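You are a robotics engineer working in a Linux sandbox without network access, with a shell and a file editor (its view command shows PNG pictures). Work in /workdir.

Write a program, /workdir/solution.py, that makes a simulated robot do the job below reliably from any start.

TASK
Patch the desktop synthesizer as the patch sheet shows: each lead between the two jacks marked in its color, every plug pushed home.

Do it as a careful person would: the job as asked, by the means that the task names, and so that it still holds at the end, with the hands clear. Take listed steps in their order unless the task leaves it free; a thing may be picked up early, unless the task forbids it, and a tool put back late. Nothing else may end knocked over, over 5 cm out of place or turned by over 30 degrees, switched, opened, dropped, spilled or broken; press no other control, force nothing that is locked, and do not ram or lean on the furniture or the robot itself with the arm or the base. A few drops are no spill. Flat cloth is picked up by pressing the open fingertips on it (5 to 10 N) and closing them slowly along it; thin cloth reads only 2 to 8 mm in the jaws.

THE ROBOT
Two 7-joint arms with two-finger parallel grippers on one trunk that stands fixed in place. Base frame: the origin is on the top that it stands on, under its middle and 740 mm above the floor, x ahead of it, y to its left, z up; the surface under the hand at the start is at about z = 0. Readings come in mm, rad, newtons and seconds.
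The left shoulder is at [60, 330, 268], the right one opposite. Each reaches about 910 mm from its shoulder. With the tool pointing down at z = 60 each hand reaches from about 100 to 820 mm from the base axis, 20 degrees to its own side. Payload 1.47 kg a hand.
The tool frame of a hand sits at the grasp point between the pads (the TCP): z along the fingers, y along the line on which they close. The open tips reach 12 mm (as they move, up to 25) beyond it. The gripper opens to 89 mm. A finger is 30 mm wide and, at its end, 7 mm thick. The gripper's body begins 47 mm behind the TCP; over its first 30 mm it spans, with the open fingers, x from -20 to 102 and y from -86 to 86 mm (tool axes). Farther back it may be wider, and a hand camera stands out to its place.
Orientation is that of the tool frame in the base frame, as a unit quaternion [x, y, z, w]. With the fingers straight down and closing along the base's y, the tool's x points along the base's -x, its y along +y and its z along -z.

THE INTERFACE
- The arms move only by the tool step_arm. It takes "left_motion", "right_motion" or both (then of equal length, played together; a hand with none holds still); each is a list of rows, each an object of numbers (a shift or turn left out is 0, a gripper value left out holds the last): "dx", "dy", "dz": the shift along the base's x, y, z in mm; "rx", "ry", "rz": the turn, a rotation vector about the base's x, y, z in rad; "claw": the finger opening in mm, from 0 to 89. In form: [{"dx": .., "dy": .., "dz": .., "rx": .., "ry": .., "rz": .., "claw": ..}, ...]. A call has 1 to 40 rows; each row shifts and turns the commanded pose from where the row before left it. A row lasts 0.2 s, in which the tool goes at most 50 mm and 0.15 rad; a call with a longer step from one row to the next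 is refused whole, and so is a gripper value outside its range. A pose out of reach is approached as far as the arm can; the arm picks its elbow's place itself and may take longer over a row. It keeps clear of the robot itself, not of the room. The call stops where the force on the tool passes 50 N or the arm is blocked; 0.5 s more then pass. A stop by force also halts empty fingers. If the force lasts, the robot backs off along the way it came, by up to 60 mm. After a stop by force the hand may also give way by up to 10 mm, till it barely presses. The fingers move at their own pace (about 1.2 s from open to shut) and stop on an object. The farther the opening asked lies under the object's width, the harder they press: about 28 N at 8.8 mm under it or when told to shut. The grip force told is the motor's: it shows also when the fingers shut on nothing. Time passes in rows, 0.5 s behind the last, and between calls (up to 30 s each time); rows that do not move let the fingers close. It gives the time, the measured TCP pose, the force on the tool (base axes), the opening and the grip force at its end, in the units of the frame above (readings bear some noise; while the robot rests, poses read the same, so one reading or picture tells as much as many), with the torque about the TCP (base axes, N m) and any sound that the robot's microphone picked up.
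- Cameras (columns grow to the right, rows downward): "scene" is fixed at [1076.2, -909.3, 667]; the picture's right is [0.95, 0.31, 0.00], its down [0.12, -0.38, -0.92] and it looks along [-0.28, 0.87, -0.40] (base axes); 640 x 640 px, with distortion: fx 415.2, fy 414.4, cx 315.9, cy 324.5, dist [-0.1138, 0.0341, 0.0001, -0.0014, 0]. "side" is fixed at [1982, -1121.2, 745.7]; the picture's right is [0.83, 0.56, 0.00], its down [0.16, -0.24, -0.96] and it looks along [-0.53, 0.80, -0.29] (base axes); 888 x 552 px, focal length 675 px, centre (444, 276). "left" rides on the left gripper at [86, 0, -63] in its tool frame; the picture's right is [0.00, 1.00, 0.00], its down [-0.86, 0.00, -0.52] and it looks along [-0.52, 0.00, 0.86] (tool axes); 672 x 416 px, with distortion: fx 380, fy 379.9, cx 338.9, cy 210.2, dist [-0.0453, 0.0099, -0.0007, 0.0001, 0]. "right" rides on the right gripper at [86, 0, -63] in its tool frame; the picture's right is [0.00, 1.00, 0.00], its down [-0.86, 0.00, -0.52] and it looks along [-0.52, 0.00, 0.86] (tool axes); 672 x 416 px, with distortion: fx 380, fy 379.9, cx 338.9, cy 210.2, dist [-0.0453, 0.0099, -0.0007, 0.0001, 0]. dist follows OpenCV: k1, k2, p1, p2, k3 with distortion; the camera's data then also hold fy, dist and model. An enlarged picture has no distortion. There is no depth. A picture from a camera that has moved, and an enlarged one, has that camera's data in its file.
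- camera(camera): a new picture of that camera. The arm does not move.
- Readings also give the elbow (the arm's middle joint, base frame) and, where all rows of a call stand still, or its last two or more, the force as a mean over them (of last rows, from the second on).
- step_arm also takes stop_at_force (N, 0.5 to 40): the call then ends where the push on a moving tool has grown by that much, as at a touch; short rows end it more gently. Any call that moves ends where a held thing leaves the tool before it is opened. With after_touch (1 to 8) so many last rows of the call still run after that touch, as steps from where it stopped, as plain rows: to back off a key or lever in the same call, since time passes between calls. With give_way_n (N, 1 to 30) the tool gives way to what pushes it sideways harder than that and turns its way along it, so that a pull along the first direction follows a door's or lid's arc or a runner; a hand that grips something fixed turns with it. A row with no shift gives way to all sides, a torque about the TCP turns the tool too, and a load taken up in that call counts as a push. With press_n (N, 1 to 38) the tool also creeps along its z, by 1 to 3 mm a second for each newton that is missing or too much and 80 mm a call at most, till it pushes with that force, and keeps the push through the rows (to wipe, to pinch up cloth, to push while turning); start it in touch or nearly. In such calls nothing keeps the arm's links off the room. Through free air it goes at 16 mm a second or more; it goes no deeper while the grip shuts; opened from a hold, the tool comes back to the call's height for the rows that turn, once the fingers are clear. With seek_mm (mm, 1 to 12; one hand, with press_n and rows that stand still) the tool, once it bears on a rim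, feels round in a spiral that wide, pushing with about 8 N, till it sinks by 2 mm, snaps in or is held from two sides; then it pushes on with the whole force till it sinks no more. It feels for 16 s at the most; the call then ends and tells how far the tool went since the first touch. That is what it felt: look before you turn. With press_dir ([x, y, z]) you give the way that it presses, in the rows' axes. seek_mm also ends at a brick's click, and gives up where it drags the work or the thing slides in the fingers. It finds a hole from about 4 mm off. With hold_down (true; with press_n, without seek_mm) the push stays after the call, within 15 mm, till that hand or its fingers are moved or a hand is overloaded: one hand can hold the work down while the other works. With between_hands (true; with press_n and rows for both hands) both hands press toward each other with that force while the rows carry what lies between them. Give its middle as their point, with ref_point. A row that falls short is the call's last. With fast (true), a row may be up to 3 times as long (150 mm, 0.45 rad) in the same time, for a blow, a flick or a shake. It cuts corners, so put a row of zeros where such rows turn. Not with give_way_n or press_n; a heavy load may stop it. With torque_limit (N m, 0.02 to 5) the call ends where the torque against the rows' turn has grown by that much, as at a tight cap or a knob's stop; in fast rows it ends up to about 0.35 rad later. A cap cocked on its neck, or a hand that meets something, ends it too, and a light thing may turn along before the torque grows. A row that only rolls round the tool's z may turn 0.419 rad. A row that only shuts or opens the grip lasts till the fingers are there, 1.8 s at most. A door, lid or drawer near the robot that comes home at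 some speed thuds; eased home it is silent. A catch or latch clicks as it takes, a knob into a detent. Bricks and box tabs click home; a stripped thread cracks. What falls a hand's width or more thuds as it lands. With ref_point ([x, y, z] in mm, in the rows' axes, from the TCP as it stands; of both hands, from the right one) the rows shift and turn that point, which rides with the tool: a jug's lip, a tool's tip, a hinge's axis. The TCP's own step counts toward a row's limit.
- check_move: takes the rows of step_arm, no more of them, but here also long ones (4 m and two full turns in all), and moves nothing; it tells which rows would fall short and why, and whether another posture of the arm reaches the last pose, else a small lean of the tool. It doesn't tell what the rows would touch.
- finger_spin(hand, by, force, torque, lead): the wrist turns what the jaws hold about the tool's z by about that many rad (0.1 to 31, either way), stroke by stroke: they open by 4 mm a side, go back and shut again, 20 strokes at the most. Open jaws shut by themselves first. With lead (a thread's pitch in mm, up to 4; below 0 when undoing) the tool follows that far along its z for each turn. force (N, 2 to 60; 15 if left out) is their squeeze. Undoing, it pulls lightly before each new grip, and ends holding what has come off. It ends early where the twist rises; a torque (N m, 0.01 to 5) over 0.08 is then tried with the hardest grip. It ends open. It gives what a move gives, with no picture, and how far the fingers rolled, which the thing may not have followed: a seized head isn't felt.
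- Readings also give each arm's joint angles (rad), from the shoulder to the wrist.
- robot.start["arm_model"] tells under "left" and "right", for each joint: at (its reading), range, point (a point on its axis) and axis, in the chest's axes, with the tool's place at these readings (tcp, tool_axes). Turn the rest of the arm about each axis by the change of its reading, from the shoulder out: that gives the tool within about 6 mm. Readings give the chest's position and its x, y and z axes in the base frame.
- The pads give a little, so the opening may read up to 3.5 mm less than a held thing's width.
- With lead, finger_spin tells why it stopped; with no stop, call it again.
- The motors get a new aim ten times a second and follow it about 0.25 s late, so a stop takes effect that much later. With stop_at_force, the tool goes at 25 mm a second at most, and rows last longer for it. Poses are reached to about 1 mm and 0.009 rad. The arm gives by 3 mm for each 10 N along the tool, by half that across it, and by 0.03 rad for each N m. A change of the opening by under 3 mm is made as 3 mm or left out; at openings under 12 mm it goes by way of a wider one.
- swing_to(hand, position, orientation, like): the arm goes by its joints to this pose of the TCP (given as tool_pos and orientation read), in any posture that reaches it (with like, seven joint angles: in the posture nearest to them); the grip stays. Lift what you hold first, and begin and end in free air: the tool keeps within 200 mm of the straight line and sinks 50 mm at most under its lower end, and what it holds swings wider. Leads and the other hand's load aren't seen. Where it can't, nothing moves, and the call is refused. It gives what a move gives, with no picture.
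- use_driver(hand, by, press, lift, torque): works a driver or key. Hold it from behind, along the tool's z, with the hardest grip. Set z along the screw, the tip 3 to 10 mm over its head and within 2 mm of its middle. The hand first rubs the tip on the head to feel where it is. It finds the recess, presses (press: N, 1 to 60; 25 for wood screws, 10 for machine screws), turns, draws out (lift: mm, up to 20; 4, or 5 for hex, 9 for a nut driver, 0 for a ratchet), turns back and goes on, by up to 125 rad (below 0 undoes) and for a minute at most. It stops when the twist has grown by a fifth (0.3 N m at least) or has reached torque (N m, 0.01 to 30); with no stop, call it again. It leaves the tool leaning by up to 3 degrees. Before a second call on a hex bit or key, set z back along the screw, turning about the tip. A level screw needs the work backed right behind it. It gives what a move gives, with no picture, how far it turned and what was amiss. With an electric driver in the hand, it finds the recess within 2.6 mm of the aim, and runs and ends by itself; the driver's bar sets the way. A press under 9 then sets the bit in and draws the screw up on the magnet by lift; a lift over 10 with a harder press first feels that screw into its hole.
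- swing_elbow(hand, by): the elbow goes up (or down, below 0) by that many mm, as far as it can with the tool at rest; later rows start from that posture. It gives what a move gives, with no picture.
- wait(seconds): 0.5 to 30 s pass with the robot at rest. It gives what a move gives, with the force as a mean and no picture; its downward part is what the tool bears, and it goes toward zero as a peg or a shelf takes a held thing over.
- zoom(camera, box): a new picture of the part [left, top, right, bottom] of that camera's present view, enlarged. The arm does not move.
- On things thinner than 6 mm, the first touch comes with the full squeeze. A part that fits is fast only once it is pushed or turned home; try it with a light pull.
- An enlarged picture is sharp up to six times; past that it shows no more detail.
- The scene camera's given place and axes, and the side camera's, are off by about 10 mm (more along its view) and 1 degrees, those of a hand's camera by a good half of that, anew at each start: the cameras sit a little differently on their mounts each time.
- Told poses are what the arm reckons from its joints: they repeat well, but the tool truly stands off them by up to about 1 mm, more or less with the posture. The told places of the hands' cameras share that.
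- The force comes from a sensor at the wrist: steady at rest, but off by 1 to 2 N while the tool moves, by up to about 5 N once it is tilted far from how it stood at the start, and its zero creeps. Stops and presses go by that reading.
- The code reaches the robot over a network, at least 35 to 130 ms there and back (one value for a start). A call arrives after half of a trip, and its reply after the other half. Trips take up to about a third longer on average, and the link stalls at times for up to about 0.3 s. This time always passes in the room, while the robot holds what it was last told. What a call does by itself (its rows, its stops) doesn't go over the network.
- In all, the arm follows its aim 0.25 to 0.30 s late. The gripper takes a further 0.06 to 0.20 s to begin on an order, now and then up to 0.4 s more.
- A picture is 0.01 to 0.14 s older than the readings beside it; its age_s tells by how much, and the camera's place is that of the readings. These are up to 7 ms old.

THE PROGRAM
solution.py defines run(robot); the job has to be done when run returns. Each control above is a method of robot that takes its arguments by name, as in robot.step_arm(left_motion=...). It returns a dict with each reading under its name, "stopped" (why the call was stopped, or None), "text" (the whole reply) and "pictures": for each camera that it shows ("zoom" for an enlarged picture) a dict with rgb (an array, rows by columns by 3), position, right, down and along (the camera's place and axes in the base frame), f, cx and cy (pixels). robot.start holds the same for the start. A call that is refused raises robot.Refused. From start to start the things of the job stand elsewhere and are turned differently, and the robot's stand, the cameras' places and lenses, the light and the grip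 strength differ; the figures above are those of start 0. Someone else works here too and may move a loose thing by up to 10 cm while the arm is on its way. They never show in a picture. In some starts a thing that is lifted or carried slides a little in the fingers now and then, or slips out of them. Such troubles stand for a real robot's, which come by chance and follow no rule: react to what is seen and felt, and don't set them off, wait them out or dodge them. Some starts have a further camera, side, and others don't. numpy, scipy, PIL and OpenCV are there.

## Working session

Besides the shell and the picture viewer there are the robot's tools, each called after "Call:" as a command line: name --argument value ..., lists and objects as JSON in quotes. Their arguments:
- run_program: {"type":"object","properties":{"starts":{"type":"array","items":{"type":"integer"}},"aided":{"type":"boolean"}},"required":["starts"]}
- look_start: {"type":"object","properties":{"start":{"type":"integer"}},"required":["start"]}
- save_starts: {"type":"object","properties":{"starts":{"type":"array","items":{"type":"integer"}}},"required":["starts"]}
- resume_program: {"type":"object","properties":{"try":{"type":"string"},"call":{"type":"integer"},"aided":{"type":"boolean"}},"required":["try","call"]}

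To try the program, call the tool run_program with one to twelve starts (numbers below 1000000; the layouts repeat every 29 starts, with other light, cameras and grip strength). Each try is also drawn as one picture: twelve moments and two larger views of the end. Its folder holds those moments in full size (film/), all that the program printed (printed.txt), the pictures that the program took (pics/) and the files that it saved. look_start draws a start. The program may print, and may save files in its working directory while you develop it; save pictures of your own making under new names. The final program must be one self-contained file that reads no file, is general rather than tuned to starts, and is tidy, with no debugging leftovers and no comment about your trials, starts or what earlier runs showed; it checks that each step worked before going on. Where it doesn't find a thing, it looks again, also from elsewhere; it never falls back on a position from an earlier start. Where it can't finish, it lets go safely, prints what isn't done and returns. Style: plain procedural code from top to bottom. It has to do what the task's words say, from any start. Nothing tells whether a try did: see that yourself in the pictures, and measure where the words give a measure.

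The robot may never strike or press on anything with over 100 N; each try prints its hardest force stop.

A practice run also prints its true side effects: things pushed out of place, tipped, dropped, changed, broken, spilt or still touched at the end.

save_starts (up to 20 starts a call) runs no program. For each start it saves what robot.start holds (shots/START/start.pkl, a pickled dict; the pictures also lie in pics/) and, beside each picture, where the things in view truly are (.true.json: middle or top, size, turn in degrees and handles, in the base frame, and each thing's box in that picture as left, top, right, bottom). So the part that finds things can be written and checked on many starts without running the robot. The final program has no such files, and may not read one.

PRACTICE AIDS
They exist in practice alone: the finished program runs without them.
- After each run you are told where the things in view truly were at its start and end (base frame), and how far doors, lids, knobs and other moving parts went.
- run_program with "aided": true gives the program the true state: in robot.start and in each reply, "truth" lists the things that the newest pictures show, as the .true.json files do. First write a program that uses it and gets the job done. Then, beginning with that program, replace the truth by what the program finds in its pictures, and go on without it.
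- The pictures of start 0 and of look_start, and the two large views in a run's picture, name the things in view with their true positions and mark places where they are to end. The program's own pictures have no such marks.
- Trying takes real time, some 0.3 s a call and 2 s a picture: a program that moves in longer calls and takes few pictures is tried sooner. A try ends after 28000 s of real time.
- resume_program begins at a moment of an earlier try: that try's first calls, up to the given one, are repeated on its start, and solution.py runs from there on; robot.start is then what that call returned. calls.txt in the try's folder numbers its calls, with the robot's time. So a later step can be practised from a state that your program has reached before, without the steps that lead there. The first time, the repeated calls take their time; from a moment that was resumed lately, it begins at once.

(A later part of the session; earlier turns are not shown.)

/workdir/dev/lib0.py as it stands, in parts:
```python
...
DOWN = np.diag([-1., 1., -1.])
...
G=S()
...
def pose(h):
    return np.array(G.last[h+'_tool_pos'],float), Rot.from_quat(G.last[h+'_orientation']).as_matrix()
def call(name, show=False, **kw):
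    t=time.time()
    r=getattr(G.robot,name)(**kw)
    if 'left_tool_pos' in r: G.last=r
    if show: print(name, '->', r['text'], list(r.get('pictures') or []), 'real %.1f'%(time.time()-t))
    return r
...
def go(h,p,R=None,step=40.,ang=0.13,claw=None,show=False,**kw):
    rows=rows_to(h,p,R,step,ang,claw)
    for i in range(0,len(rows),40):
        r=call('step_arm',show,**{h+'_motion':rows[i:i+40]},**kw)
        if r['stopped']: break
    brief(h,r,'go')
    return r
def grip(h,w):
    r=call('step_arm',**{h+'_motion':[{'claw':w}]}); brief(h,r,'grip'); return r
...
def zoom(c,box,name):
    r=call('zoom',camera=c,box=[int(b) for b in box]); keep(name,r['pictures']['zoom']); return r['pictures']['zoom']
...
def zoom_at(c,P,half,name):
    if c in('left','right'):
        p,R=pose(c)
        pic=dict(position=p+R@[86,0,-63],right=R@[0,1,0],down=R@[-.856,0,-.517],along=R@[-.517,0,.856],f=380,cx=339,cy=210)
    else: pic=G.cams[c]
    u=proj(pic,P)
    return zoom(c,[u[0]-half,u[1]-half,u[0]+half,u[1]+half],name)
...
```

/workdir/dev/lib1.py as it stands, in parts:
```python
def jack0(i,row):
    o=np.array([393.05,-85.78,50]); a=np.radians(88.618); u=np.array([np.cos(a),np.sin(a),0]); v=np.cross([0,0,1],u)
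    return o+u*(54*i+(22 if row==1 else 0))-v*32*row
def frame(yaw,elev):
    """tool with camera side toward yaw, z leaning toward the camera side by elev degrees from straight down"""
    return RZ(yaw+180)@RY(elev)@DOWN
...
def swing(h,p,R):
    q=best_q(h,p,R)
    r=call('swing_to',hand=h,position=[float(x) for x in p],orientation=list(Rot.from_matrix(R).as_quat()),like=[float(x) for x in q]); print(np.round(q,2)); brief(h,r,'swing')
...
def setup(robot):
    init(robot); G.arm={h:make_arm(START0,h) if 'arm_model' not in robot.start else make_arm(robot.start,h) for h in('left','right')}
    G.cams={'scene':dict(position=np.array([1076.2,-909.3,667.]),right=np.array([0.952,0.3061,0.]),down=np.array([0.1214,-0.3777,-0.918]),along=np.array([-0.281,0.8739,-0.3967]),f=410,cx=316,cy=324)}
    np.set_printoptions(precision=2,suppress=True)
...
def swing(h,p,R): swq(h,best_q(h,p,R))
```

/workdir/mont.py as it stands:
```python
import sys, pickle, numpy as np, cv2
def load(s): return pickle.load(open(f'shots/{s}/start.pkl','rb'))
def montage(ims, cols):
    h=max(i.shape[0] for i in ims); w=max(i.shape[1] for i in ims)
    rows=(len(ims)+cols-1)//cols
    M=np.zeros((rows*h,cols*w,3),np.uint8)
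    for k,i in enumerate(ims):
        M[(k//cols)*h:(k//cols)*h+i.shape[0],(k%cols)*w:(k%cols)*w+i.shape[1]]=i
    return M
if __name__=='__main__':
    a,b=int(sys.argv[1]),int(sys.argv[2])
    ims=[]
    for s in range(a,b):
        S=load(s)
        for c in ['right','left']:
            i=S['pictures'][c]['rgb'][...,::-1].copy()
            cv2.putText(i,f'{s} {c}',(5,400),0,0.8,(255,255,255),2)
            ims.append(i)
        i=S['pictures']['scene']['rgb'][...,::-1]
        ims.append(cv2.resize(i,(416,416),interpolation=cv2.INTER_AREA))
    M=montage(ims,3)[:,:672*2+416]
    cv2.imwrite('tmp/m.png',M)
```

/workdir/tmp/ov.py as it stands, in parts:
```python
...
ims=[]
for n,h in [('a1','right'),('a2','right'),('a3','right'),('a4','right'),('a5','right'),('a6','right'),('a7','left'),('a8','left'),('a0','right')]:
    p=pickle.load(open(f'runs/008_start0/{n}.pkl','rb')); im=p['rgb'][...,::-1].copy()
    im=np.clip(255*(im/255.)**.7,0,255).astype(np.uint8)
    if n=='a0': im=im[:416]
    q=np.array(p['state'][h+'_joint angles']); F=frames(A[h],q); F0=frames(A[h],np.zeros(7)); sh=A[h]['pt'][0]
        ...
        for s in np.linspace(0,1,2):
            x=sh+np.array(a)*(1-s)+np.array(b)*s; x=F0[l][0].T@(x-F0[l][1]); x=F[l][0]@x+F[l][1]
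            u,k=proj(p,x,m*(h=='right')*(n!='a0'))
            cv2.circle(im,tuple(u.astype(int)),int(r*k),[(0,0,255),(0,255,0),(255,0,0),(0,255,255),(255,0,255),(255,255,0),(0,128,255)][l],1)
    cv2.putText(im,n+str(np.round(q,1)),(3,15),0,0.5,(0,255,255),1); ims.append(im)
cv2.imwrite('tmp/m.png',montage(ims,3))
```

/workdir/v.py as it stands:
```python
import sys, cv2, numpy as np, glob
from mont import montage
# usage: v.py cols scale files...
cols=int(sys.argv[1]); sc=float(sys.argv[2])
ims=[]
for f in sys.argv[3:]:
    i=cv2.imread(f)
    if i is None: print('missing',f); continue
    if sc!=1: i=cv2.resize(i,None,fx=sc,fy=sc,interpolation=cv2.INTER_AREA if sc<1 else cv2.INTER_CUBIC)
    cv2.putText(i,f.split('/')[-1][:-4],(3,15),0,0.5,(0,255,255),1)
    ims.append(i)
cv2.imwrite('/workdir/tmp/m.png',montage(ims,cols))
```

View /workdir/tmp/m.png

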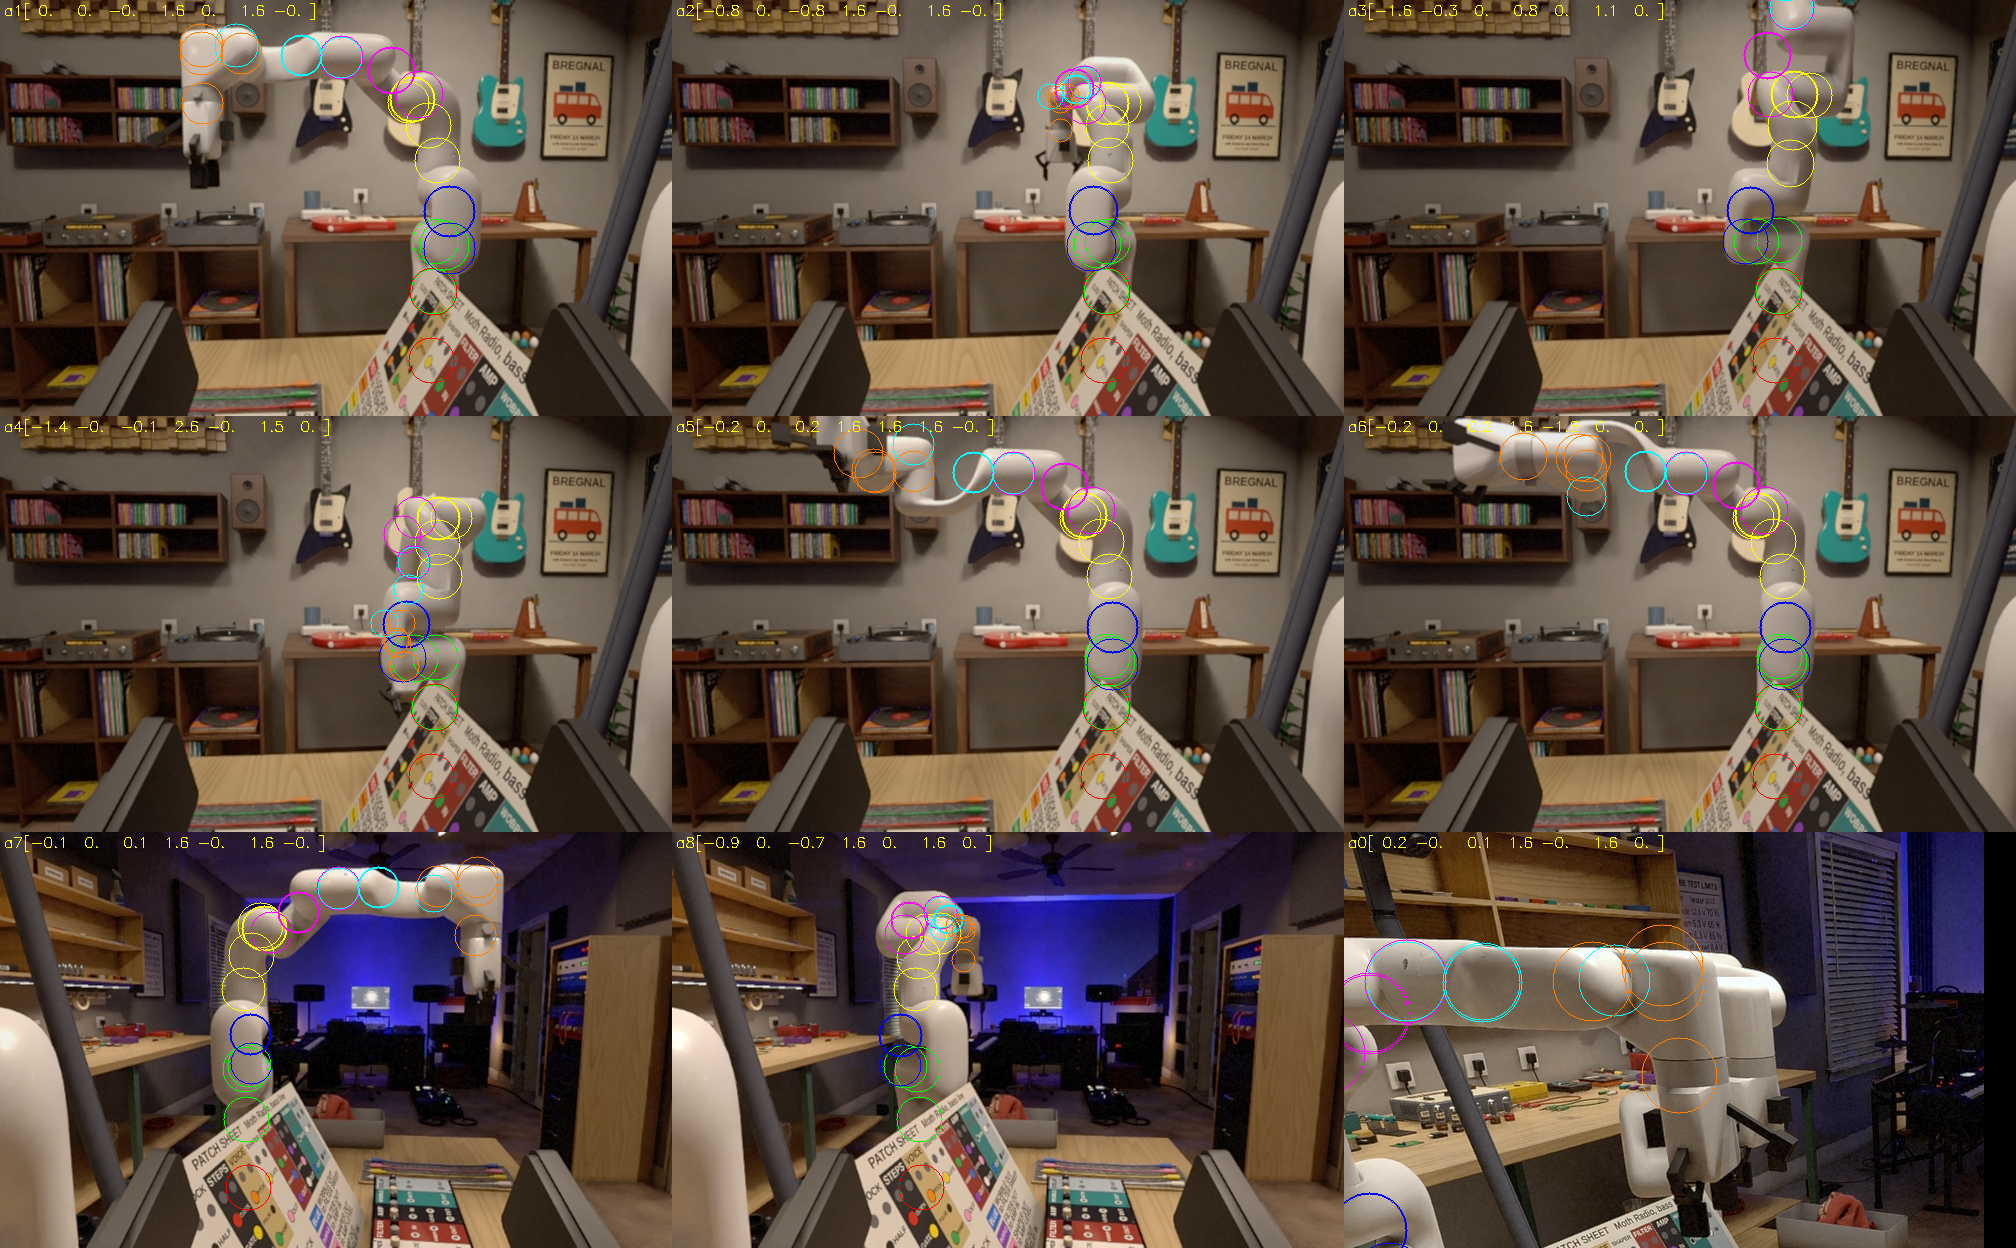

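```bash
cd /workdir && python3 - <<'EOF'
s=open('tmp/ov.py').read()
a=s.index('CAPS='); b=s.index('ims=[]')
s=s[:a]+'''CAPS=[(0,(0,0,-268),(0,0,-110),52),(1,(0,0,-110),(0,0,0),50),(1,(0,-18,0),(0,70,0),52),(2,(0,72,0),(0,72,100),54),(2,(0,72,100),(0,-10,115),52),(3,(0,0,115),(0,0,200),48),(3,(0,0,200),(52,0,293),48),
 (3,(52,10,293),(52,-70,293),48),(4,(52,-78,293),(-25,-78,395),44),(4,(-25,-78,395),(-25,0,410),46),(5,(-25,0,410),(-25,0,510),45),(5,(-25,-20,510),(-25,-70,590),38),(5,(-25,-70,590),(-25,-65,635),38),(6,(-25,-65,635),(-25,10,635),42),(6,(-25,0,635),(-101,0,635),42),(6,(-101,0,615),(-101,0,730),44)]
'''+s[b:]
s=s.replace("x=sh+np.array(a)*(1-s)+np.array(b)*s;","x=sh+(np.array(a)*(1-s)+np.array(b)*s)*[1,1 if h=='right' else -1,1];")
s=s.replace("im=np.clip(255*(im/255.)**.7,0,255).astype(np.uint8)","im=np.clip(255*(im/255.)**.7,0,255).astype(np.uint8); im=cv2.resize(im,None,fx=2,fy=2)").replace("tuple(u.astype(int)),int(r*k)","tuple((2*u).astype(int)),int(2*r*k)").replace("if n=='a0': im=im[:416]","")
s=s.replace("cv2.putText(im,n","im=im[:640,{'a1':330,'a5':100,'a6':200,'a7':380,'a8':300}.get(n,600):][:,:660]; cv2.putText(im,n").replace(",('a0','right')","").replace(",('a7','left')","").replace("('a1','right'),","")
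open('tmp/ov.py','w').write(s)
EOF
python3 tmp/ov.py
```

```text
(no output)
```

View /workdir/tmp/m.png

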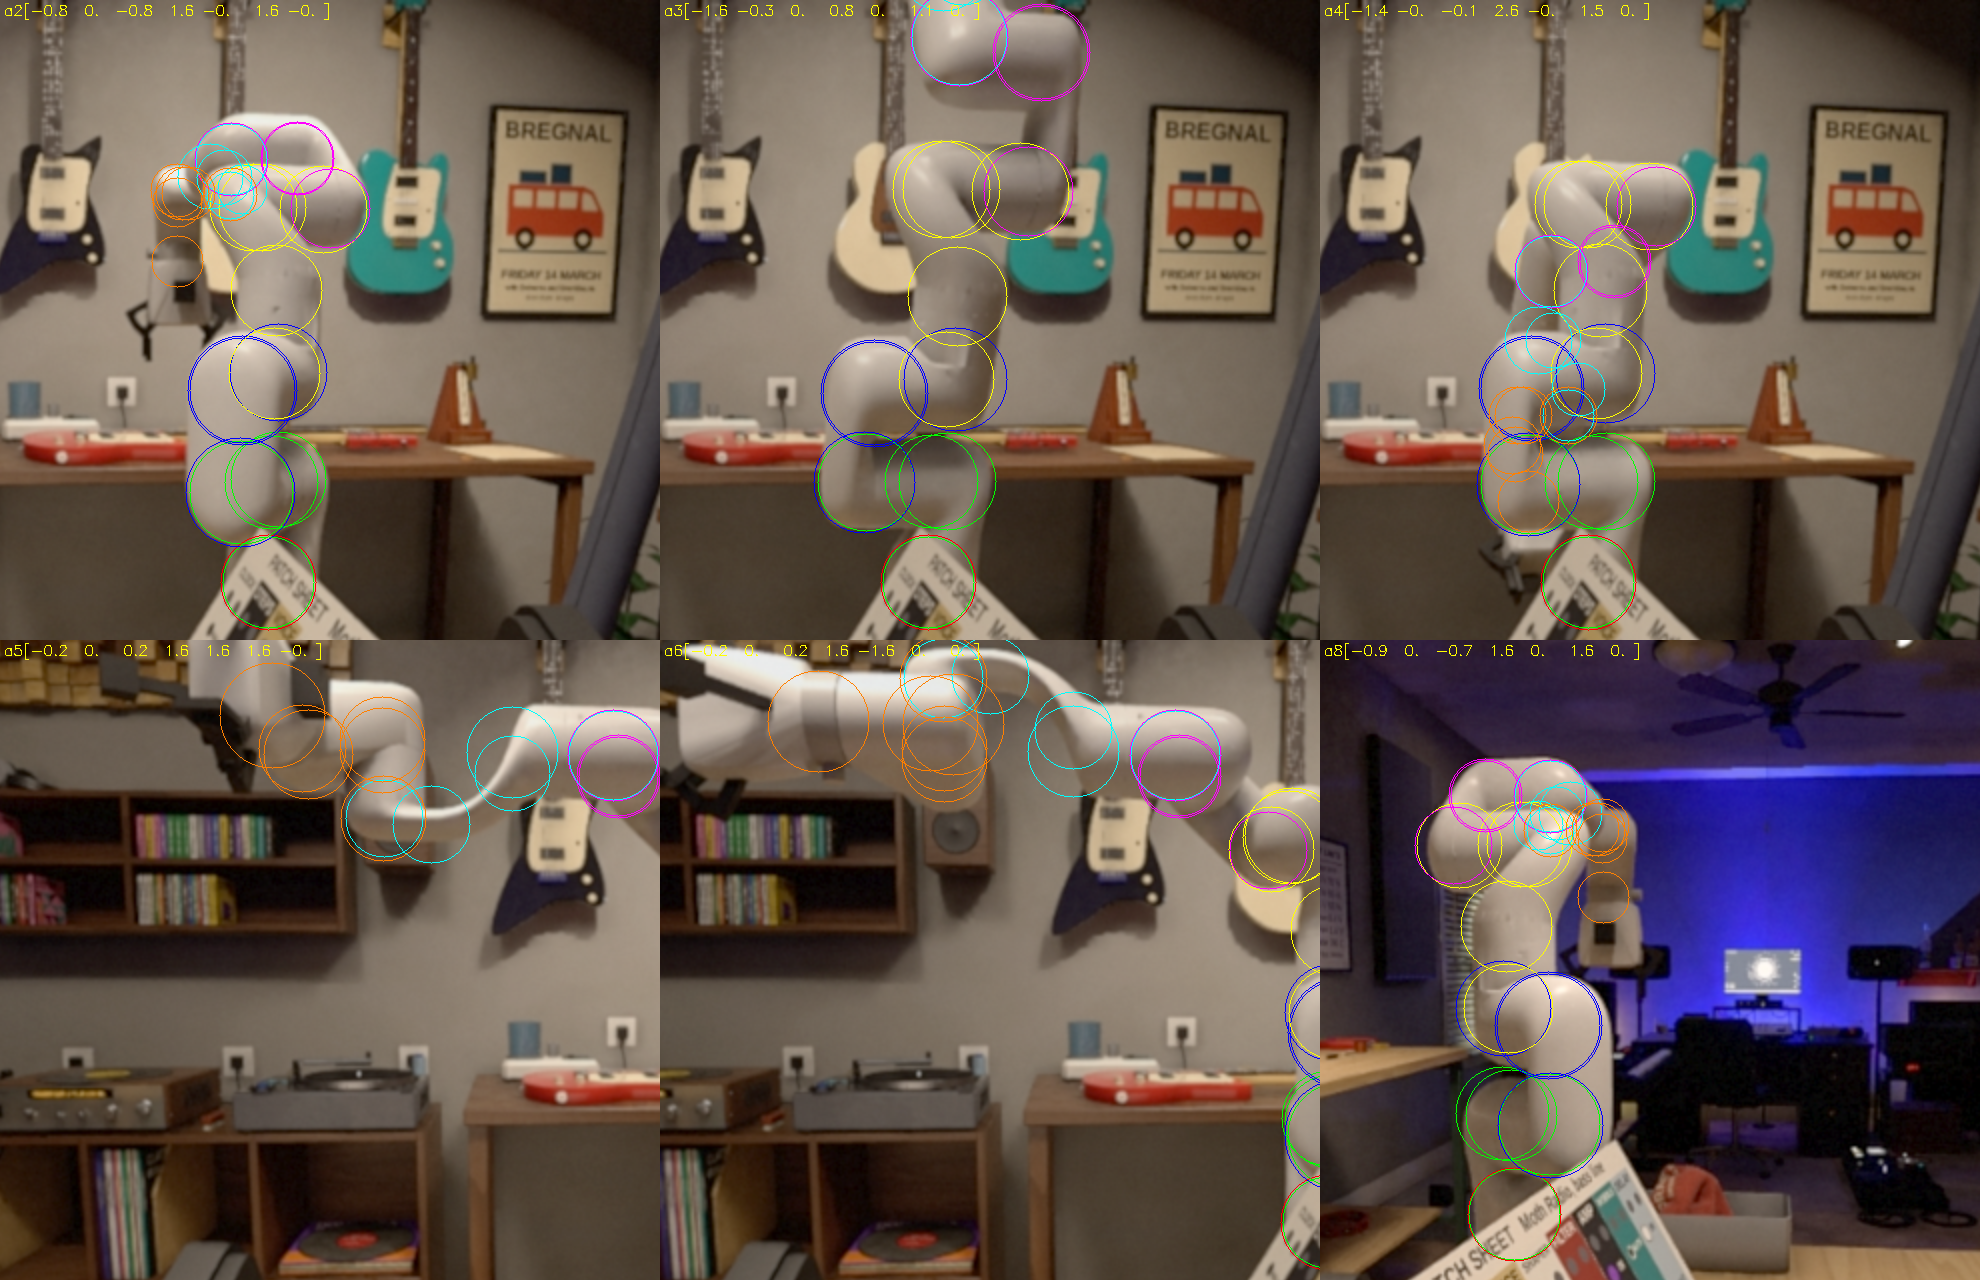

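```bash
cd /workdir && cat >> dev/lib1.py <<'EOF'
SU=np.array([np.cos(np.radians(88.618)),np.sin(np.radians(88.618)),0]); SV=np.cross([0,0,1],SU); SC=jack0(0,0)+200*SU-8*SV; SC[2]=0
def syn(u,v,z): return SC+u*SU+v*SV+[0,0,z]
def inhand(h,name):
    r=call('camera',camera=h); p,R=pose(h)
    T=[t for t in r['truth'] if name in t['name'] and 'plug' in t['name']]
    L=[t for t in r['truth'] if name in t['name'] and 'lead' in t['name']]
    for t in sorted(T,key=lambda t:np.linalg.norm(t['centre']-p)):
        print('     plug',t['centre'],'tilt',t['tilt'],'yaw',t['yaw'],'in tool',R.T@(t['centre']-p), 'ends',L and L[0]['corners'][:2])
    if not T: print('     not in view')
EOF
cat > dev/e6.py <<'EOF'
def run(robot):
    setup(robot); h='right'
    go('left',[450,350,350],DOWN)
    e=60; s=25
    R=frame(0,90-e); d=np.array([1,0,0.])
    g=np.array([-15+4.7/np.cos(np.radians(e)),0,24.4])
    Gp=np.array([642+20.5-s,-209.8,13.5])
    swing(h,Gp+[0,0,200]-R@g,R)
    go(h,Gp+[0,0,15]-R@g,R,claw=24)
    go(h,Gp-R@g,R,step=8)
    grip(h,0); inhand(h,'green')
    go(h,[620,-210,250]); inhand(h,'green')
    R=frame(-1.4,-15)
    go(h,syn(-150,-180,250)-R@g,R)
    go(h,syn(-150,-92,80)-R@g,R); inhand(h,'green')
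    zoom_at('scene',syn(-150,-92,50),30,'a0')
    grip(h,10.3); inhand(h,'green')
    k=1
    for v,z in [(-92,50),(-92,42),(-92,36),(-89,32),(-87,30),(-85,29)]:
        go(h,syn(-150,v,z)-R@g,R,step=3); inhand(h,'green')
        zoom_at('scene',syn(-150,-92,50),30,'a%d'%k); k+=1
    grip(h,0); inhand(h,'green')
    go(h,syn(-150,-95,35)-R@g,R,step=5); inhand(h,'green')
    go(h,syn(-150,-95,100)-R@g,R); inhand(h,'green')
    zoom(h,[240,200,440,380],'b0')
EOF
cat dev/lib0.py dev/kin.py dev/lib1.py dev/e6.py > solution.py; cat > p.sh <<'EOF'
#!/bin/bash
d=$(ls -d /workdir/runs/*/ | sort | tail -1); echo $d
sed -E "s/\[?\"(right|left) joints allow[^\"]*\",? ?\]?//; s/; the commanded pose[^\"']*//g" $d/printed.txt | cut -c1-${1:-200}
EOF
chmod +x p.sh
```

```text
(no output)
```

Call:
run_program --starts '[0]' --aided true

```text
start 0: the program ran to its end; ended at 33 s after 39 calls; force stops 0; side effects: none; picture: runs/009_start0/film.png
truly, at the start (base frame, mm): red mini lead middle [489.0, -176.0, 11.0]; red mini plug middle [643.0, -178.0, 14.0], turned -93.0 degrees; red mini plug middle [336.0, -174.0, 14.0], turned 87.0 degrees; orange mini lead middle [488.0, -240.0, 11.0]; orange mini plug middle [642.0, -242.0, 14.0], turned -93.0 degrees; orange mini plug middle [335.0, -238.0, 14.0], turned 87.0 degrees; yellow mini lead middle [481.0, 430.0, 11.0]; yellow mini plug middle [635.0, 426.0, 14.0], turned -94.0 degrees; yellow mini plug middle [328.0, 434.0, 14.0], turned 86.0 degrees; green mini lead middle [489.0, -208.0, 11.0]; green mini plug middle [642.0, -210.0, 14.0], turned -93.0 degrees; green mini plug middle [335.0, -206.0, 14.0], turned 87.0 degrees; blue mini lead middle [483.0, 494.0, 11.0]; blue mini plug middle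 [636.0, 490.0, 14.0], turned -94.0 degrees; purple mini lead middle [490.0, -144.0, 11.0]; purple mini plug middle [643.0, -146.0, 14.0], turned -93.0 degrees
truly, at the end (base frame, mm): red mini lead middle [489.0, -175.0, 11.0]; red mini plug middle [643.0, -178.0, 14.0], turned -93.0 degrees; red mini plug middle [336.0, -174.0, 14.0], turned 87.0 degrees; orange mini lead middle [488.0, -240.0, 11.0]; orange mini plug middle [642.0, -242.0, 14.0], turned -93.0 degrees; orange mini plug middle [335.0, -238.0, 14.0], turned 87.0 degrees; yellow mini lead middle [481.0, 430.0, 11.0]; yellow mini plug middle [635.0, 426.0, 14.0], turned -94.0 degrees; yellow mini plug middle [328.0, 434.0, 14.0], turned 86.0 degrees; green mini lead middle [576.0, -118.0, 13.0]; green mini plug middle [548.0, -60.0, 6.0], turned -93.0 degrees; green mini plug middle [493.0, -62.0, 6.0], turned 28.0 degrees; blue mini lead middle [483.0, 494.0, 11.0]; blue mini plug middle [636.0, 490.0, 14.0], turned -94.0 degrees; purple mini lead middle [490.0, -133.0, 10.0]; purple mini plug middle [642.0, -146.0, 14.0], turned -101.0 degrees
48] None ["right joints allow a turn about the tool's z of: [2.793, -4.189]"]
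     plug [493.0, -62.0, 6.0] tilt 87 yaw 28.0 in tool [ 2.67 23.07 49.28] ends [[594.0, -65.0, 6.0], [506.0, -87.0, 8.0]]
     plug [548.0, -60.0, 6.0] tilt 90 yaw -93.0 in tool [55.85 19.96 35.45] ends [[594.0, -65.0, 6.0], [506.0, -87.0, 8.0]]
go t 27.8 [503.3, -38.7, 53.8] F [5.8, 0.0, 2.2] w 9.9 0.0 q [0.342, 0.59, 0.216, 1.735, 0.026, 1.045, 0.546] None ["right joints allow a turn about the tool's z of: [2.793, -4.189]"]
     plug [493.0, -62.0, 6.0] tilt 87 yaw 28.0 in tool [ 2.96 23.79 48.57] ends [[594.0, -65.0, 6.0], [506.0, -87.0, 8.0]]
     plug [548.0, -60.0, 6.0] tilt 90 yaw -93.0 in tool [56.03 20.31 34.42] ends [[594.0, -65.0, 6.0], [506.0, -87.0, 8.0]]
go t 29.0 [503.1, -38.7, 53.9] F [11.1, 0.1, 4.5] w 9.9 0.0 q [0.344, 0.585, 0.215, 1.745, 0.024, 1.035, 0.55] None ["right joints allow a turn about the tool's z of: [2.793, -4.189]"]
     plug [493.0, -62.0, 6.0] tilt 87 yaw 28.0 in tool [ 2.78 23.79 48.64] ends [[594.0, -65.0, 6.0], [506.0, -87.0, 8.0]]
     plug [548.0, -60.0, 6.0] tilt 90 yaw -93.0 in tool [55.96 20.31 34.92] ends [[594.0, -65.0, 6.0], [506.0, -87.0, 8.0]]
grip t 30.4 [502.8, -40.6, 53.0] F [10.5, -1.7, 3.7] w 0.0 23.0 q [0.346, 0.586, 0.213, 1.745, 0.023, 1.037, 0.552] None ["right joints allow a turn about the tool's z of: [2.793, -4.189]"]
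     plug [493.0, -62.0, 6.0] tilt 87 yaw 28.0 in tool [ 2.99 21.69 47.79] ends [[594.0, -65.0, 6.0], [506.0, -87.0, 8.0]]
     plug [548.0, -60.0, 6.0] tilt 90 yaw -93.0 in tool [56.13 18.03 33.95] ends [[594.0, -65.0, 6.0], [506.0, -87.0, 8.0]]
go t 31.6 [503.4, -37.6, 53.2] F [3.9, -2.0, -0.3] w 0.0 22.7 q [0.349, 0.607, 0.215, 1.71, 0.019, 1.072, 0.546] None ["right joints allow a turn about the tool's z of: [2.793, -4.189]"]
     plug [493.0, -62.0, 6.0] tilt 87 yaw 28.0 in tool [ 3.1  24.27 48.3 ] ends [[594.0, -65.0, 6.0], [506.0, -87.0, 8.0]]
     plug [548.0, -60.0, 6.0] tilt 90 yaw -93.0 in tool [56.03 21.42 33.48] ends [[594.0, -65.0, 6.0], [506.0, -87.0, 8.0]]
go t 33.1 [507.1, -37.1, 122.4] F [0.6, -0.1, 0.5] w 0.0 22.1 q [0.337, 0.504, 0.225, 1.658, 0.042, 1.211, 0.553] None ["right joints allow a turn about the tool's z of: [2.618, -4.189]"]
     plug [493.0, -62.0, 6.0] tilt 87 yaw 28.0 in tool [ 17.44  25.8  115.75] ends [[594.0, -65.0, 6.0], [506.0, -87.0, 8.0]]
     plug [548.0, -60.0, 6.0] tilt 90 yaw -93.0 in tool [ 70.46  22.43 101.38] ends [[594.0, -65.0, 6.0], [506.0, -87.0, 8.0]]
```

```bash
cd /workdir && ./p.sh 130 | head -32; python3 v.py 4 0.6 runs/009_start0/a?.png
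```

```text
/workdir/runs/009_start0/
go t 2.0 [449.4, 350.5, 350.2] F [0.2, 0.2, 0.0] w 88.8 0.2 q [0.668, -0.368, -0.586, 1.99, -0.199, 1.468, -3.005] None 
swq t 6.0 [629.8, -210.2, 237.0] F [-0.8, -0.3, -0.6] w 88.8 0.0 q [0.155, 0.077, 0.07, 2.126, -0.264, 0.443, 0.431] None []
go t 7.8 [630.3, -209.5, 52.7] F [-1.0, 0.0, -0.6] w 24.4 0.1 q [0.389, 0.478, -0.255, 2.182, -0.672, -0.026, 0.871] None 
go t 8.8 [630.6, -210.0, 38.2] F [-0.8, -0.2, -0.5] w 24.4 0.0 q [0.426, 0.524, -0.298, 2.173, -0.677, -0.068, 0.892] None 
grip t 10.2 [630.6, -209.8, 38.1] F [-0.9, 0.0, -0.5] w 11.2 28.0 q [0.428, 0.524, -0.298, 2.173, -0.677, -0.068, 0.892] None 
     plug [642.0, -209.0, 14.0] tilt 90 yaw -95.0 in tool [-2.24 -0.9  26.56] ends [[614.0, -209.0, 14.0], [364.0, -206.0, 14.0]]
     plug [335.0, -206.0, 14.0] tilt 90 yaw 87.0 in tool [-267.76   -3.59 -127.54] ends [[614.0, -209.0, 14.0], [364.0, -206.0, 14
go t 12.1 [619.1, -209.8, 249.3] F [-1.0, 0.1, -0.2] w 11.2 28.0 q [0.159, 0.028, 0.075, 2.147, -0.271, 0.471, 0.443] None 
     plug [631.0, -209.0, 225.0] tilt 90 yaw -112.0 in tool [-1.85 -0.92 26.99] ends [[602.0, -208.0, 225.0], [448.0, -207.0, 41.0
     plug [427.0, -207.0, 22.0] tilt 49 yaw -1.0 in tool [-280.05   -2.99  100.7 ] ends [[602.0, -208.0, 225.0], [448.0, -207.0, 4
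go t 15.0 [594.8, -41.2, 272.2] F [0.4, -0.2, -0.2] w 11.2 27.6 q [0.374, 0.864, 0.199, 0.621, -0.019, 1.892, 0.541] None 
go t 16.8 [506.3, -38.7, 102.5] F [0.6, 0.0, 0.3] w 11.2 27.5 q [0.339, 0.518, 0.223, 1.696, 0.031, 1.152, 0.559] None 
     plug [497.0, -38.0, 77.0] tilt 45 yaw 178.0 in tool [-2.59 -0.36 27.03] ends [[489.0, -36.0, 41.0], [376.0, -37.0, 79.0]]
     plug [512.0, -37.0, 24.0] tilt 55 yaw -9.0 in tool [25.24 -1.71 74.55] ends [[489.0, -36.0, 41.0], [376.0, -37.0, 79.0]]
grip t 19.2 [506.0, -37.7, 102.5] F [0.6, -0.1, 0.6] w 9.9 0.0 q [0.34, 0.52, 0.223, 1.693, 0.031, 1.152, 0.56] None 
     plug [493.0, -62.0, 6.0] tilt 87 yaw 28.0 in tool [12.44 24.89 96.42] ends [[594.0, -65.0, 6.0], [506.0, -87.0, 8.0]]
     plug [548.0, -60.0, 6.0] tilt 90 yaw -93.0 in tool [65.59 21.21 82.59] ends [[594.0, -65.0, 6.0], [506.0, -87.0, 8.0]]
go t 22.3 [505.3, -38.7, 71.6] F [0.4, 0.2, 0.3] w 9.9 0.1 q [0.342, 0.572, 0.218, 1.709, 0.023, 1.098, 0.548] None 
     plug [493.0, -62.0, 6.0] tilt 87 yaw 28.0 in tool [ 5.63 23.5  66.44] ends [[594.0, -65.0, 6.0], [506.0, -87.0, 8.0]]
     plug [548.0, -60.0, 6.0] tilt 90 yaw -93.0 in tool [58.69 20.4  52.16] ends [[594.0, -65.0, 6.0], [506.0, -87.0, 8.0]]
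go t 23.7 [506.2, -38.2, 64.4] F [0.9, 0.2, 0.2] w 9.9 0.1 q [0.344, 0.586, 0.216, 1.707, 0.023, 1.086, 0.55] None 
     plug [493.0, -62.0, 6.0] tilt 87 yaw 28.0 in tool [ 3.11 24.04 59.7 ] ends [[594.0, -65.0, 6.0], [506.0, -87.0, 8.0]]
     plug [548.0, -60.0, 6.0] tilt 90 yaw -93.0 in tool [56.13 20.72 45.31] ends [[594.0, -65.0, 6.0], [506.0, -87.0, 8.0]]
go t 25.1 [506.2, -38.2, 58.0] F [0.8, 0.2, 0.3] w 9.9 0.2 q [0.346, 0.597, 0.215, 1.712, 0.023, 1.068, 0.553] None 
     plug [493.0, -62.0, 6.0] tilt 87 yaw 28.0 in tool [ 1.47 24.08 53.5 ] ends [[594.0, -65.0, 6.0], [506.0, -87.0, 8.0]]
     plug [548.0, -60.0, 6.0] tilt 90 yaw -93.0 in tool [54.5  20.43 39.23] ends [[594.0, -65.0, 6.0], [506.0, -87.0, 8.0]]
go t 26.3 [503.3, -39.2, 54.4] F [1.6, 0.0, 0.8] w 9.9 0.0 q [0.346, 0.588, 0.216, 1.738, 0.021, 1.042, 0.548] None 
     plug [493.0, -62.0, 6.0] tilt 87 yaw 28.0 in tool [ 2.67 23.07 49.28] ends [[594.0, -65.0, 6.0], [506.0, -87.0, 8.0]]
     plug [548.0, -60.0, 6.0] tilt 90 yaw -93.0 in tool [55.85 19.96 35.45] ends [[594.0, -65.0, 6.0], [506.0, -87.0, 8.0]]
go t 27.8 [503.3, -38.7, 53.8] F [5.8, 0.0, 2.2] w 9.9 0.0 q [0.342, 0.59, 0.216, 1.735, 0.026, 1.045, 0.546] None 
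     plug [493.0, -62.0, 6.0] tilt 87 yaw 28.0 in tool [ 2.96 23.79 48.57] ends [[594.0, -65.0, 6.0], [506.0, -87.0, 8.0]]
```

View /workdir/tmp/m.png

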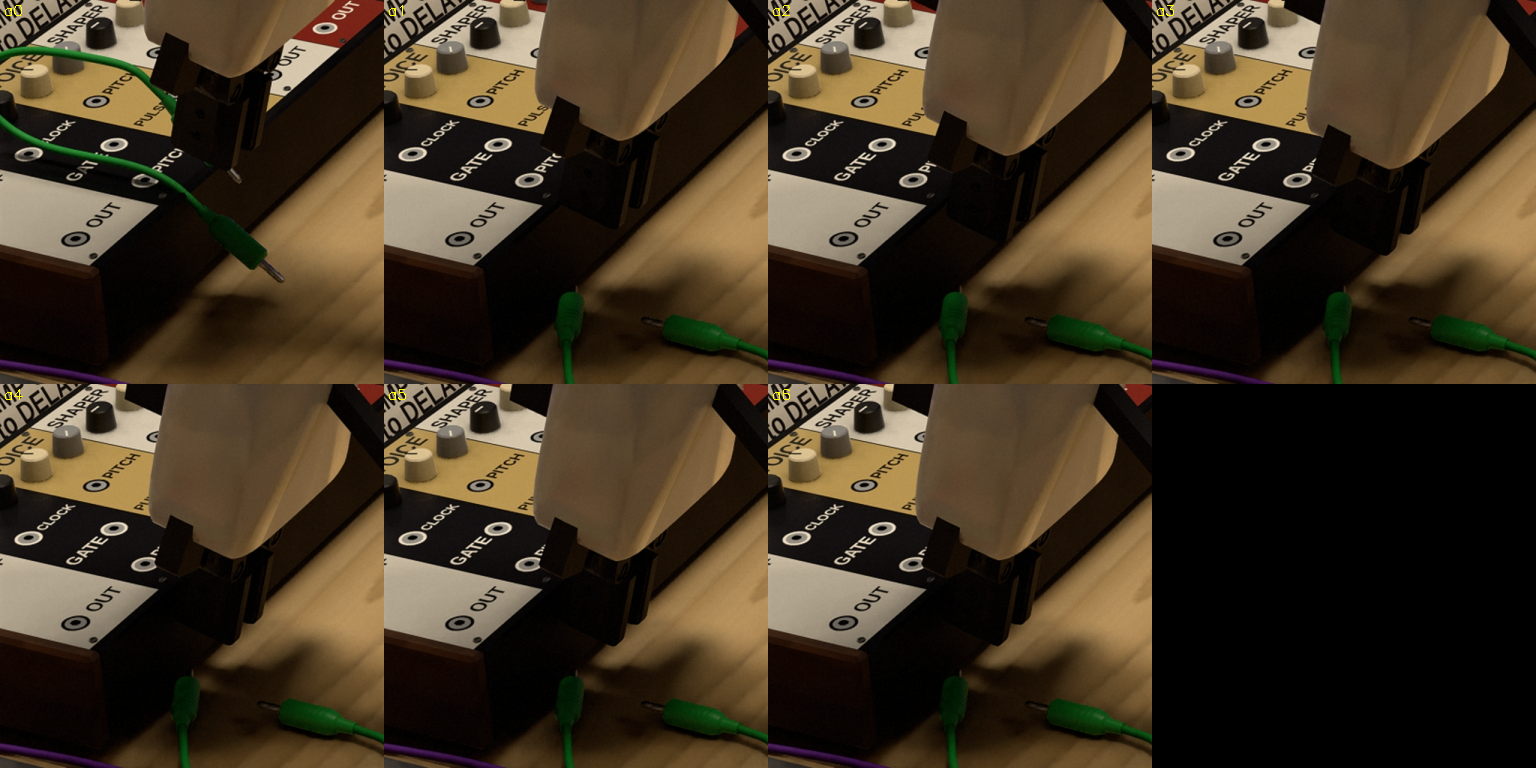

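```bash
cd /workdir && cat > dev/e7.py <<'EOF'
def brief(h,r=None,tag=''):
    r=r or G.last
    extra=[l for l in r['text'].split('\n') if not l.startswith(('left','right','chest','time_s','stop'))]
    print(tag,r[h+'_tool_pos'],'F',r[h+'_wrist_force'],'w',r[h+'_grip_width'],r[h+'_grip_force'],(r['stopped'] or '')[:60],extra or '')
def inhand(h,name,both=False):
    r=call('camera',camera=h); p,R=pose(h)
    T=[t for t in r['truth'] if name in t['name'] and 'plug' in t['name']]
    for t in sorted(T,key=lambda t:np.linalg.norm(t['centre']-p))[:1+both]:
        print('          plug',t['centre'],'tilt',t['tilt'],'yaw',t['yaw'],'in tool',R.T@(t['centre']-p))
    if not T: print('     not in view')
def run(robot):
    setup(robot); h='right'
    go('left',[450,350,350],DOWN)
    for n,(name,c,w,e,s) in enumerate([('orange',[642,-241.8],8,60,27),('green',[642,-209.8],10.3,60,27),('red',[643,-177.8],8,90,27)]):
        print('=====',name,w,e,s)
        R=frame(0,90-e)
        g=np.array([-15+4.7/np.cos(np.radians(e)),0,24.4]) if e<90 else np.array([-3,0,19.8])
        Gp=np.array([c[0]+20.5-s,c[1],13.5])
        swing(h,Gp+[0,0,200]-R@g,R)
        go(h,Gp+[0,0,15]-R@g,R,claw=24)
        go(h,Gp-R@g,R,step=8)
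        grip(h,w); inhand(h,name)
        go(h,[600,c[1],150]); go(h,[470,c[1],330]); inhand(h,name)
        R=frame(-1.4,0); u=-150+n*0; g=np.array([-15,0,24.4])
        go(h,syn(u-200,-150,330)-R@g,R)
        go(h,syn(u-120,-150,120)-R@g,R)
        go(h,syn(u,-82,70)-R@g,R); inhand(h,name)
        k=1
        for v,z in [(-82,52),(-82,46),(-82,40),(-82,34),(-82,28),(-81,28)]:
            go(h,syn(u,v,z)-R@g,R,step=3); inhand(h,name)
            if k in(1,3,5): zoom_at('scene',syn(-150,-92,50),25,'a%d%d'%(n,k))
            k+=1
        go(h,syn(u,-95,35)-R@g,R,step=5); inhand(h,name)
        grip(h,0); inhand(h,name)
        go(h,syn(u,-95,100)-R@g,R); inhand(h,name)
        zoom(h,[240,200,440,380],'a%d9'%n)
        go(h,[600,100,350]); go(h,[600,250,60]);  grip(h,30); go(h,[600,250,250]); go(h,[600,-100,300])
EOF
cat dev/lib0.py dev/kin.py dev/lib1.py dev/e7.py > solution.py; sed -i "s/go('left',\[450,350,350\],DOWN)/go('left',[350,550,400],DOWN)/" solution.py
```

```text
(no output)
```

Call:
run_program --starts '[0]' --aided true

```text
start 0: the program ran to its end; ended at 113 s after 118 calls; force stops 0; side effects: none; picture: runs/010_start0/film.png
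truly, at the start (base frame, mm): red mini lead middle [489.0, -176.0, 11.0]; red mini plug middle [643.0, -178.0, 14.0], turned -93.0 degrees; red mini plug middle [336.0, -174.0, 14.0], turned 87.0 degrees; orange mini lead middle [488.0, -240.0, 11.0]; orange mini plug middle [642.0, -242.0, 14.0], turned -93.0 degrees; orange mini plug middle [335.0, -238.0, 14.0], turned 87.0 degrees; yellow mini lead middle [481.0, 430.0, 11.0]; yellow mini plug middle [635.0, 426.0, 14.0], turned -94.0 degrees; yellow mini plug middle [328.0, 434.0, 14.0], turned 86.0 degrees; green mini lead middle [489.0, -208.0, 11.0]; green mini plug middle [642.0, -210.0, 14.0], turned -93.0 degrees; green mini plug middle [335.0, -206.0, 14.0], turned 87.0 degrees; blue mini lead middle [483.0, 494.0, 11.0]; blue mini plug middle [636.0, 490.0, 14.0], turned -94.0 degrees; purple mini lead middle [490.0, -144.0, 11.0]; purple mini plug middle [643.0, -146.0, 14.0], turned -93.0 degrees
truly, at the end (base frame, mm): red mini lead middle [546.0, 39.0, 7.0]; red mini plug middle [655.0, 77.0, 6.0], turned 155.0 degrees; red mini plug middle [494.0, 142.0, 6.0], turned -10.0 degrees; orange mini lead middle [597.0, 173.0, 4.0]; orange mini plug middle [703.0, 160.0, 6.0], turned -171.0 degrees; orange mini plug middle [496.0, 70.0, 6.0], turned -24.0 degrees; yellow mini lead middle [481.0, 430.0, 11.0]; yellow mini plug middle [635.0, 426.0, 14.0], turned -94.0 degrees; yellow mini plug middle [328.0, 434.0, 14.0], turned 86.0 degrees; green mini lead middle [625.0, 34.0, 3.0]; green mini plug middle [683.0, 106.0, 6.0], turned -138.0 degrees; green mini plug middle [525.0, 95.0, 6.0], turned 10.0 degrees; blue mini lead middle [483.0, 494.0, 11.0]; blue mini plug middle [636.0, 490.0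, 14.0], turned -94.0 degrees; purple mini lead middle [488.0, -125.0, 7.0]; purple mini plug middle [639.0, -145.0, 14.0], turned -105.0 degrees
'heard: thud']
go [583.5, 104.9, 258.0] F [0.1, -0.2, -0.5] w 30.0 0.0  
go [599.8, -99.5, 299.9] F [-0.5, -0.2, -0.3] w 30.0 0.0  
===== red 8 90 27
swq [639.4, -177.6, 232.8] F [0.2, -0.7, -0.6] w 30.0 0.1  
go [639.8, -177.8, 48.7] F [0.1, 0.1, -0.6] w 24.1 0.0  
go [640.1, -177.8, 34.7] F [0.4, -1.2, 2.7] w 24.1 0.1  
grip [639.0, -177.3, 33.2] F [0.1, -0.2, -0.1] w 11.2 16.3  
          plug [642.0, -176.0, 14.0] tilt 90 yaw 90.0 in tool [ 3.04 -1.22 19.2 ]
go [600.4, -178.1, 149.8] F [0.3, -0.2, -0.3] w 11.2 15.6  
go [469.6, -178.0, 329.6] F [0.2, -0.1, -0.5] w 11.2 15.7  
          plug [472.0, -177.0, 310.0] tilt 90 yaw 90.0 in tool [ 2.4  -0.92 19.6 ]
go [562.8, -240.3, 354.8] F [0.0, -0.4, -0.3] w 11.2 16.6  
go [564.2, -159.8, 145.5] F [0.3, -0.3, -0.2] w 11.2 16.2  
go [499.7, -38.5, 93.7] F [-0.2, -0.2, -0.2] w 11.2 16.3  
          plug [502.0, -38.0, 74.0] tilt 90 yaw -4.0 in tool [ 2.17 -0.63 19.71]
go [499.3, -38.4, 76.5] F [0.2, 0.1, -0.2] w 11.2 16.2  
          plug [501.0, -37.0, 57.0] tilt 90 yaw 135.0 in tool [ 1.79 -1.4  19.49]
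go [499.0, -38.2, 69.9] F [0.2, -0.1, 0.2] w 11.2 16.2  
          plug [501.0, -37.0, 50.0] tilt 90 yaw -6.0 in tool [ 1.84 -1.34 19.91]
go [499.0, -38.6, 65.3] F [-0.4, 0.0, 1.7] w 11.2 15.9  
          plug [501.0, -38.0, 45.0] tilt 90 yaw 108.0 in tool [ 2.03 -0.6  20.3 ]
go [499.2, -37.4, 60.2] F [-2.6, -0.4, 5.5] w 11.2 15.8  
          plug [501.0, -37.0, 41.0] tilt 90 yaw 134.0 in tool [ 1.91 -0.4  19.19]
go [499.8, -37.9, 52.9] F [-1.9, -0.5, 6.2] w 11.2 16.7  
          plug [502.0, -37.0, 34.0] tilt 81 yaw 173.0 in tool [ 2.14 -0.91 18.91]
go [499.7, -38.3, 52.5] F [0.7, 0.5, 5.2] w 11.2 16.3  
          plug [502.0, -37.0, 34.0] tilt 79 yaw 173.0 in tool [ 2.12 -1.28 18.52]
go [510.2, -40.1, 56.2] F [-0.2, -0.2, 0.0] w 11.2 16.3  
          plug [513.0, -39.0, 38.0] tilt 78 yaw 176.0 in tool [ 2.76 -1.34 18.19]
grip [510.0, -39.9, 56.3] F [-0.1, -0.2, -0.2] w 11.2 28.1  
          plug [513.0, -39.0, 38.0] tilt 78 yaw 176.0 in tool [ 2.97 -1.15 18.29]
go [512.2, -38.5, 124.0] F [-0.1, -0.3, -1.1] w 11.2 27.9  
          plug [515.0, -37.0, 106.0] tilt 78 yaw 175.0 in tool [ 2.91 -1.63 17.97]
go [582.7, 72.4, 305.4] F [-0.5, 0.0, -1.5] w 11.2 28.0  
go [584.0, 100.6, 263.6] F [-0.4, -0.2, -0.6] w 11.2 27.8  
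grip [584.0, 100.5, 263.9] F [0.0, -0.2, -0.3] w 30.0 0.1  ['heard: thud']
go [583.3, 102.3, 264.1] F [-0.1, -0.3, -0.3] w 30.0 0.1  
go [599.4, -99.6, 299.5] F [-0.2, 0.0, -0.6] w 30.0 0.1
```

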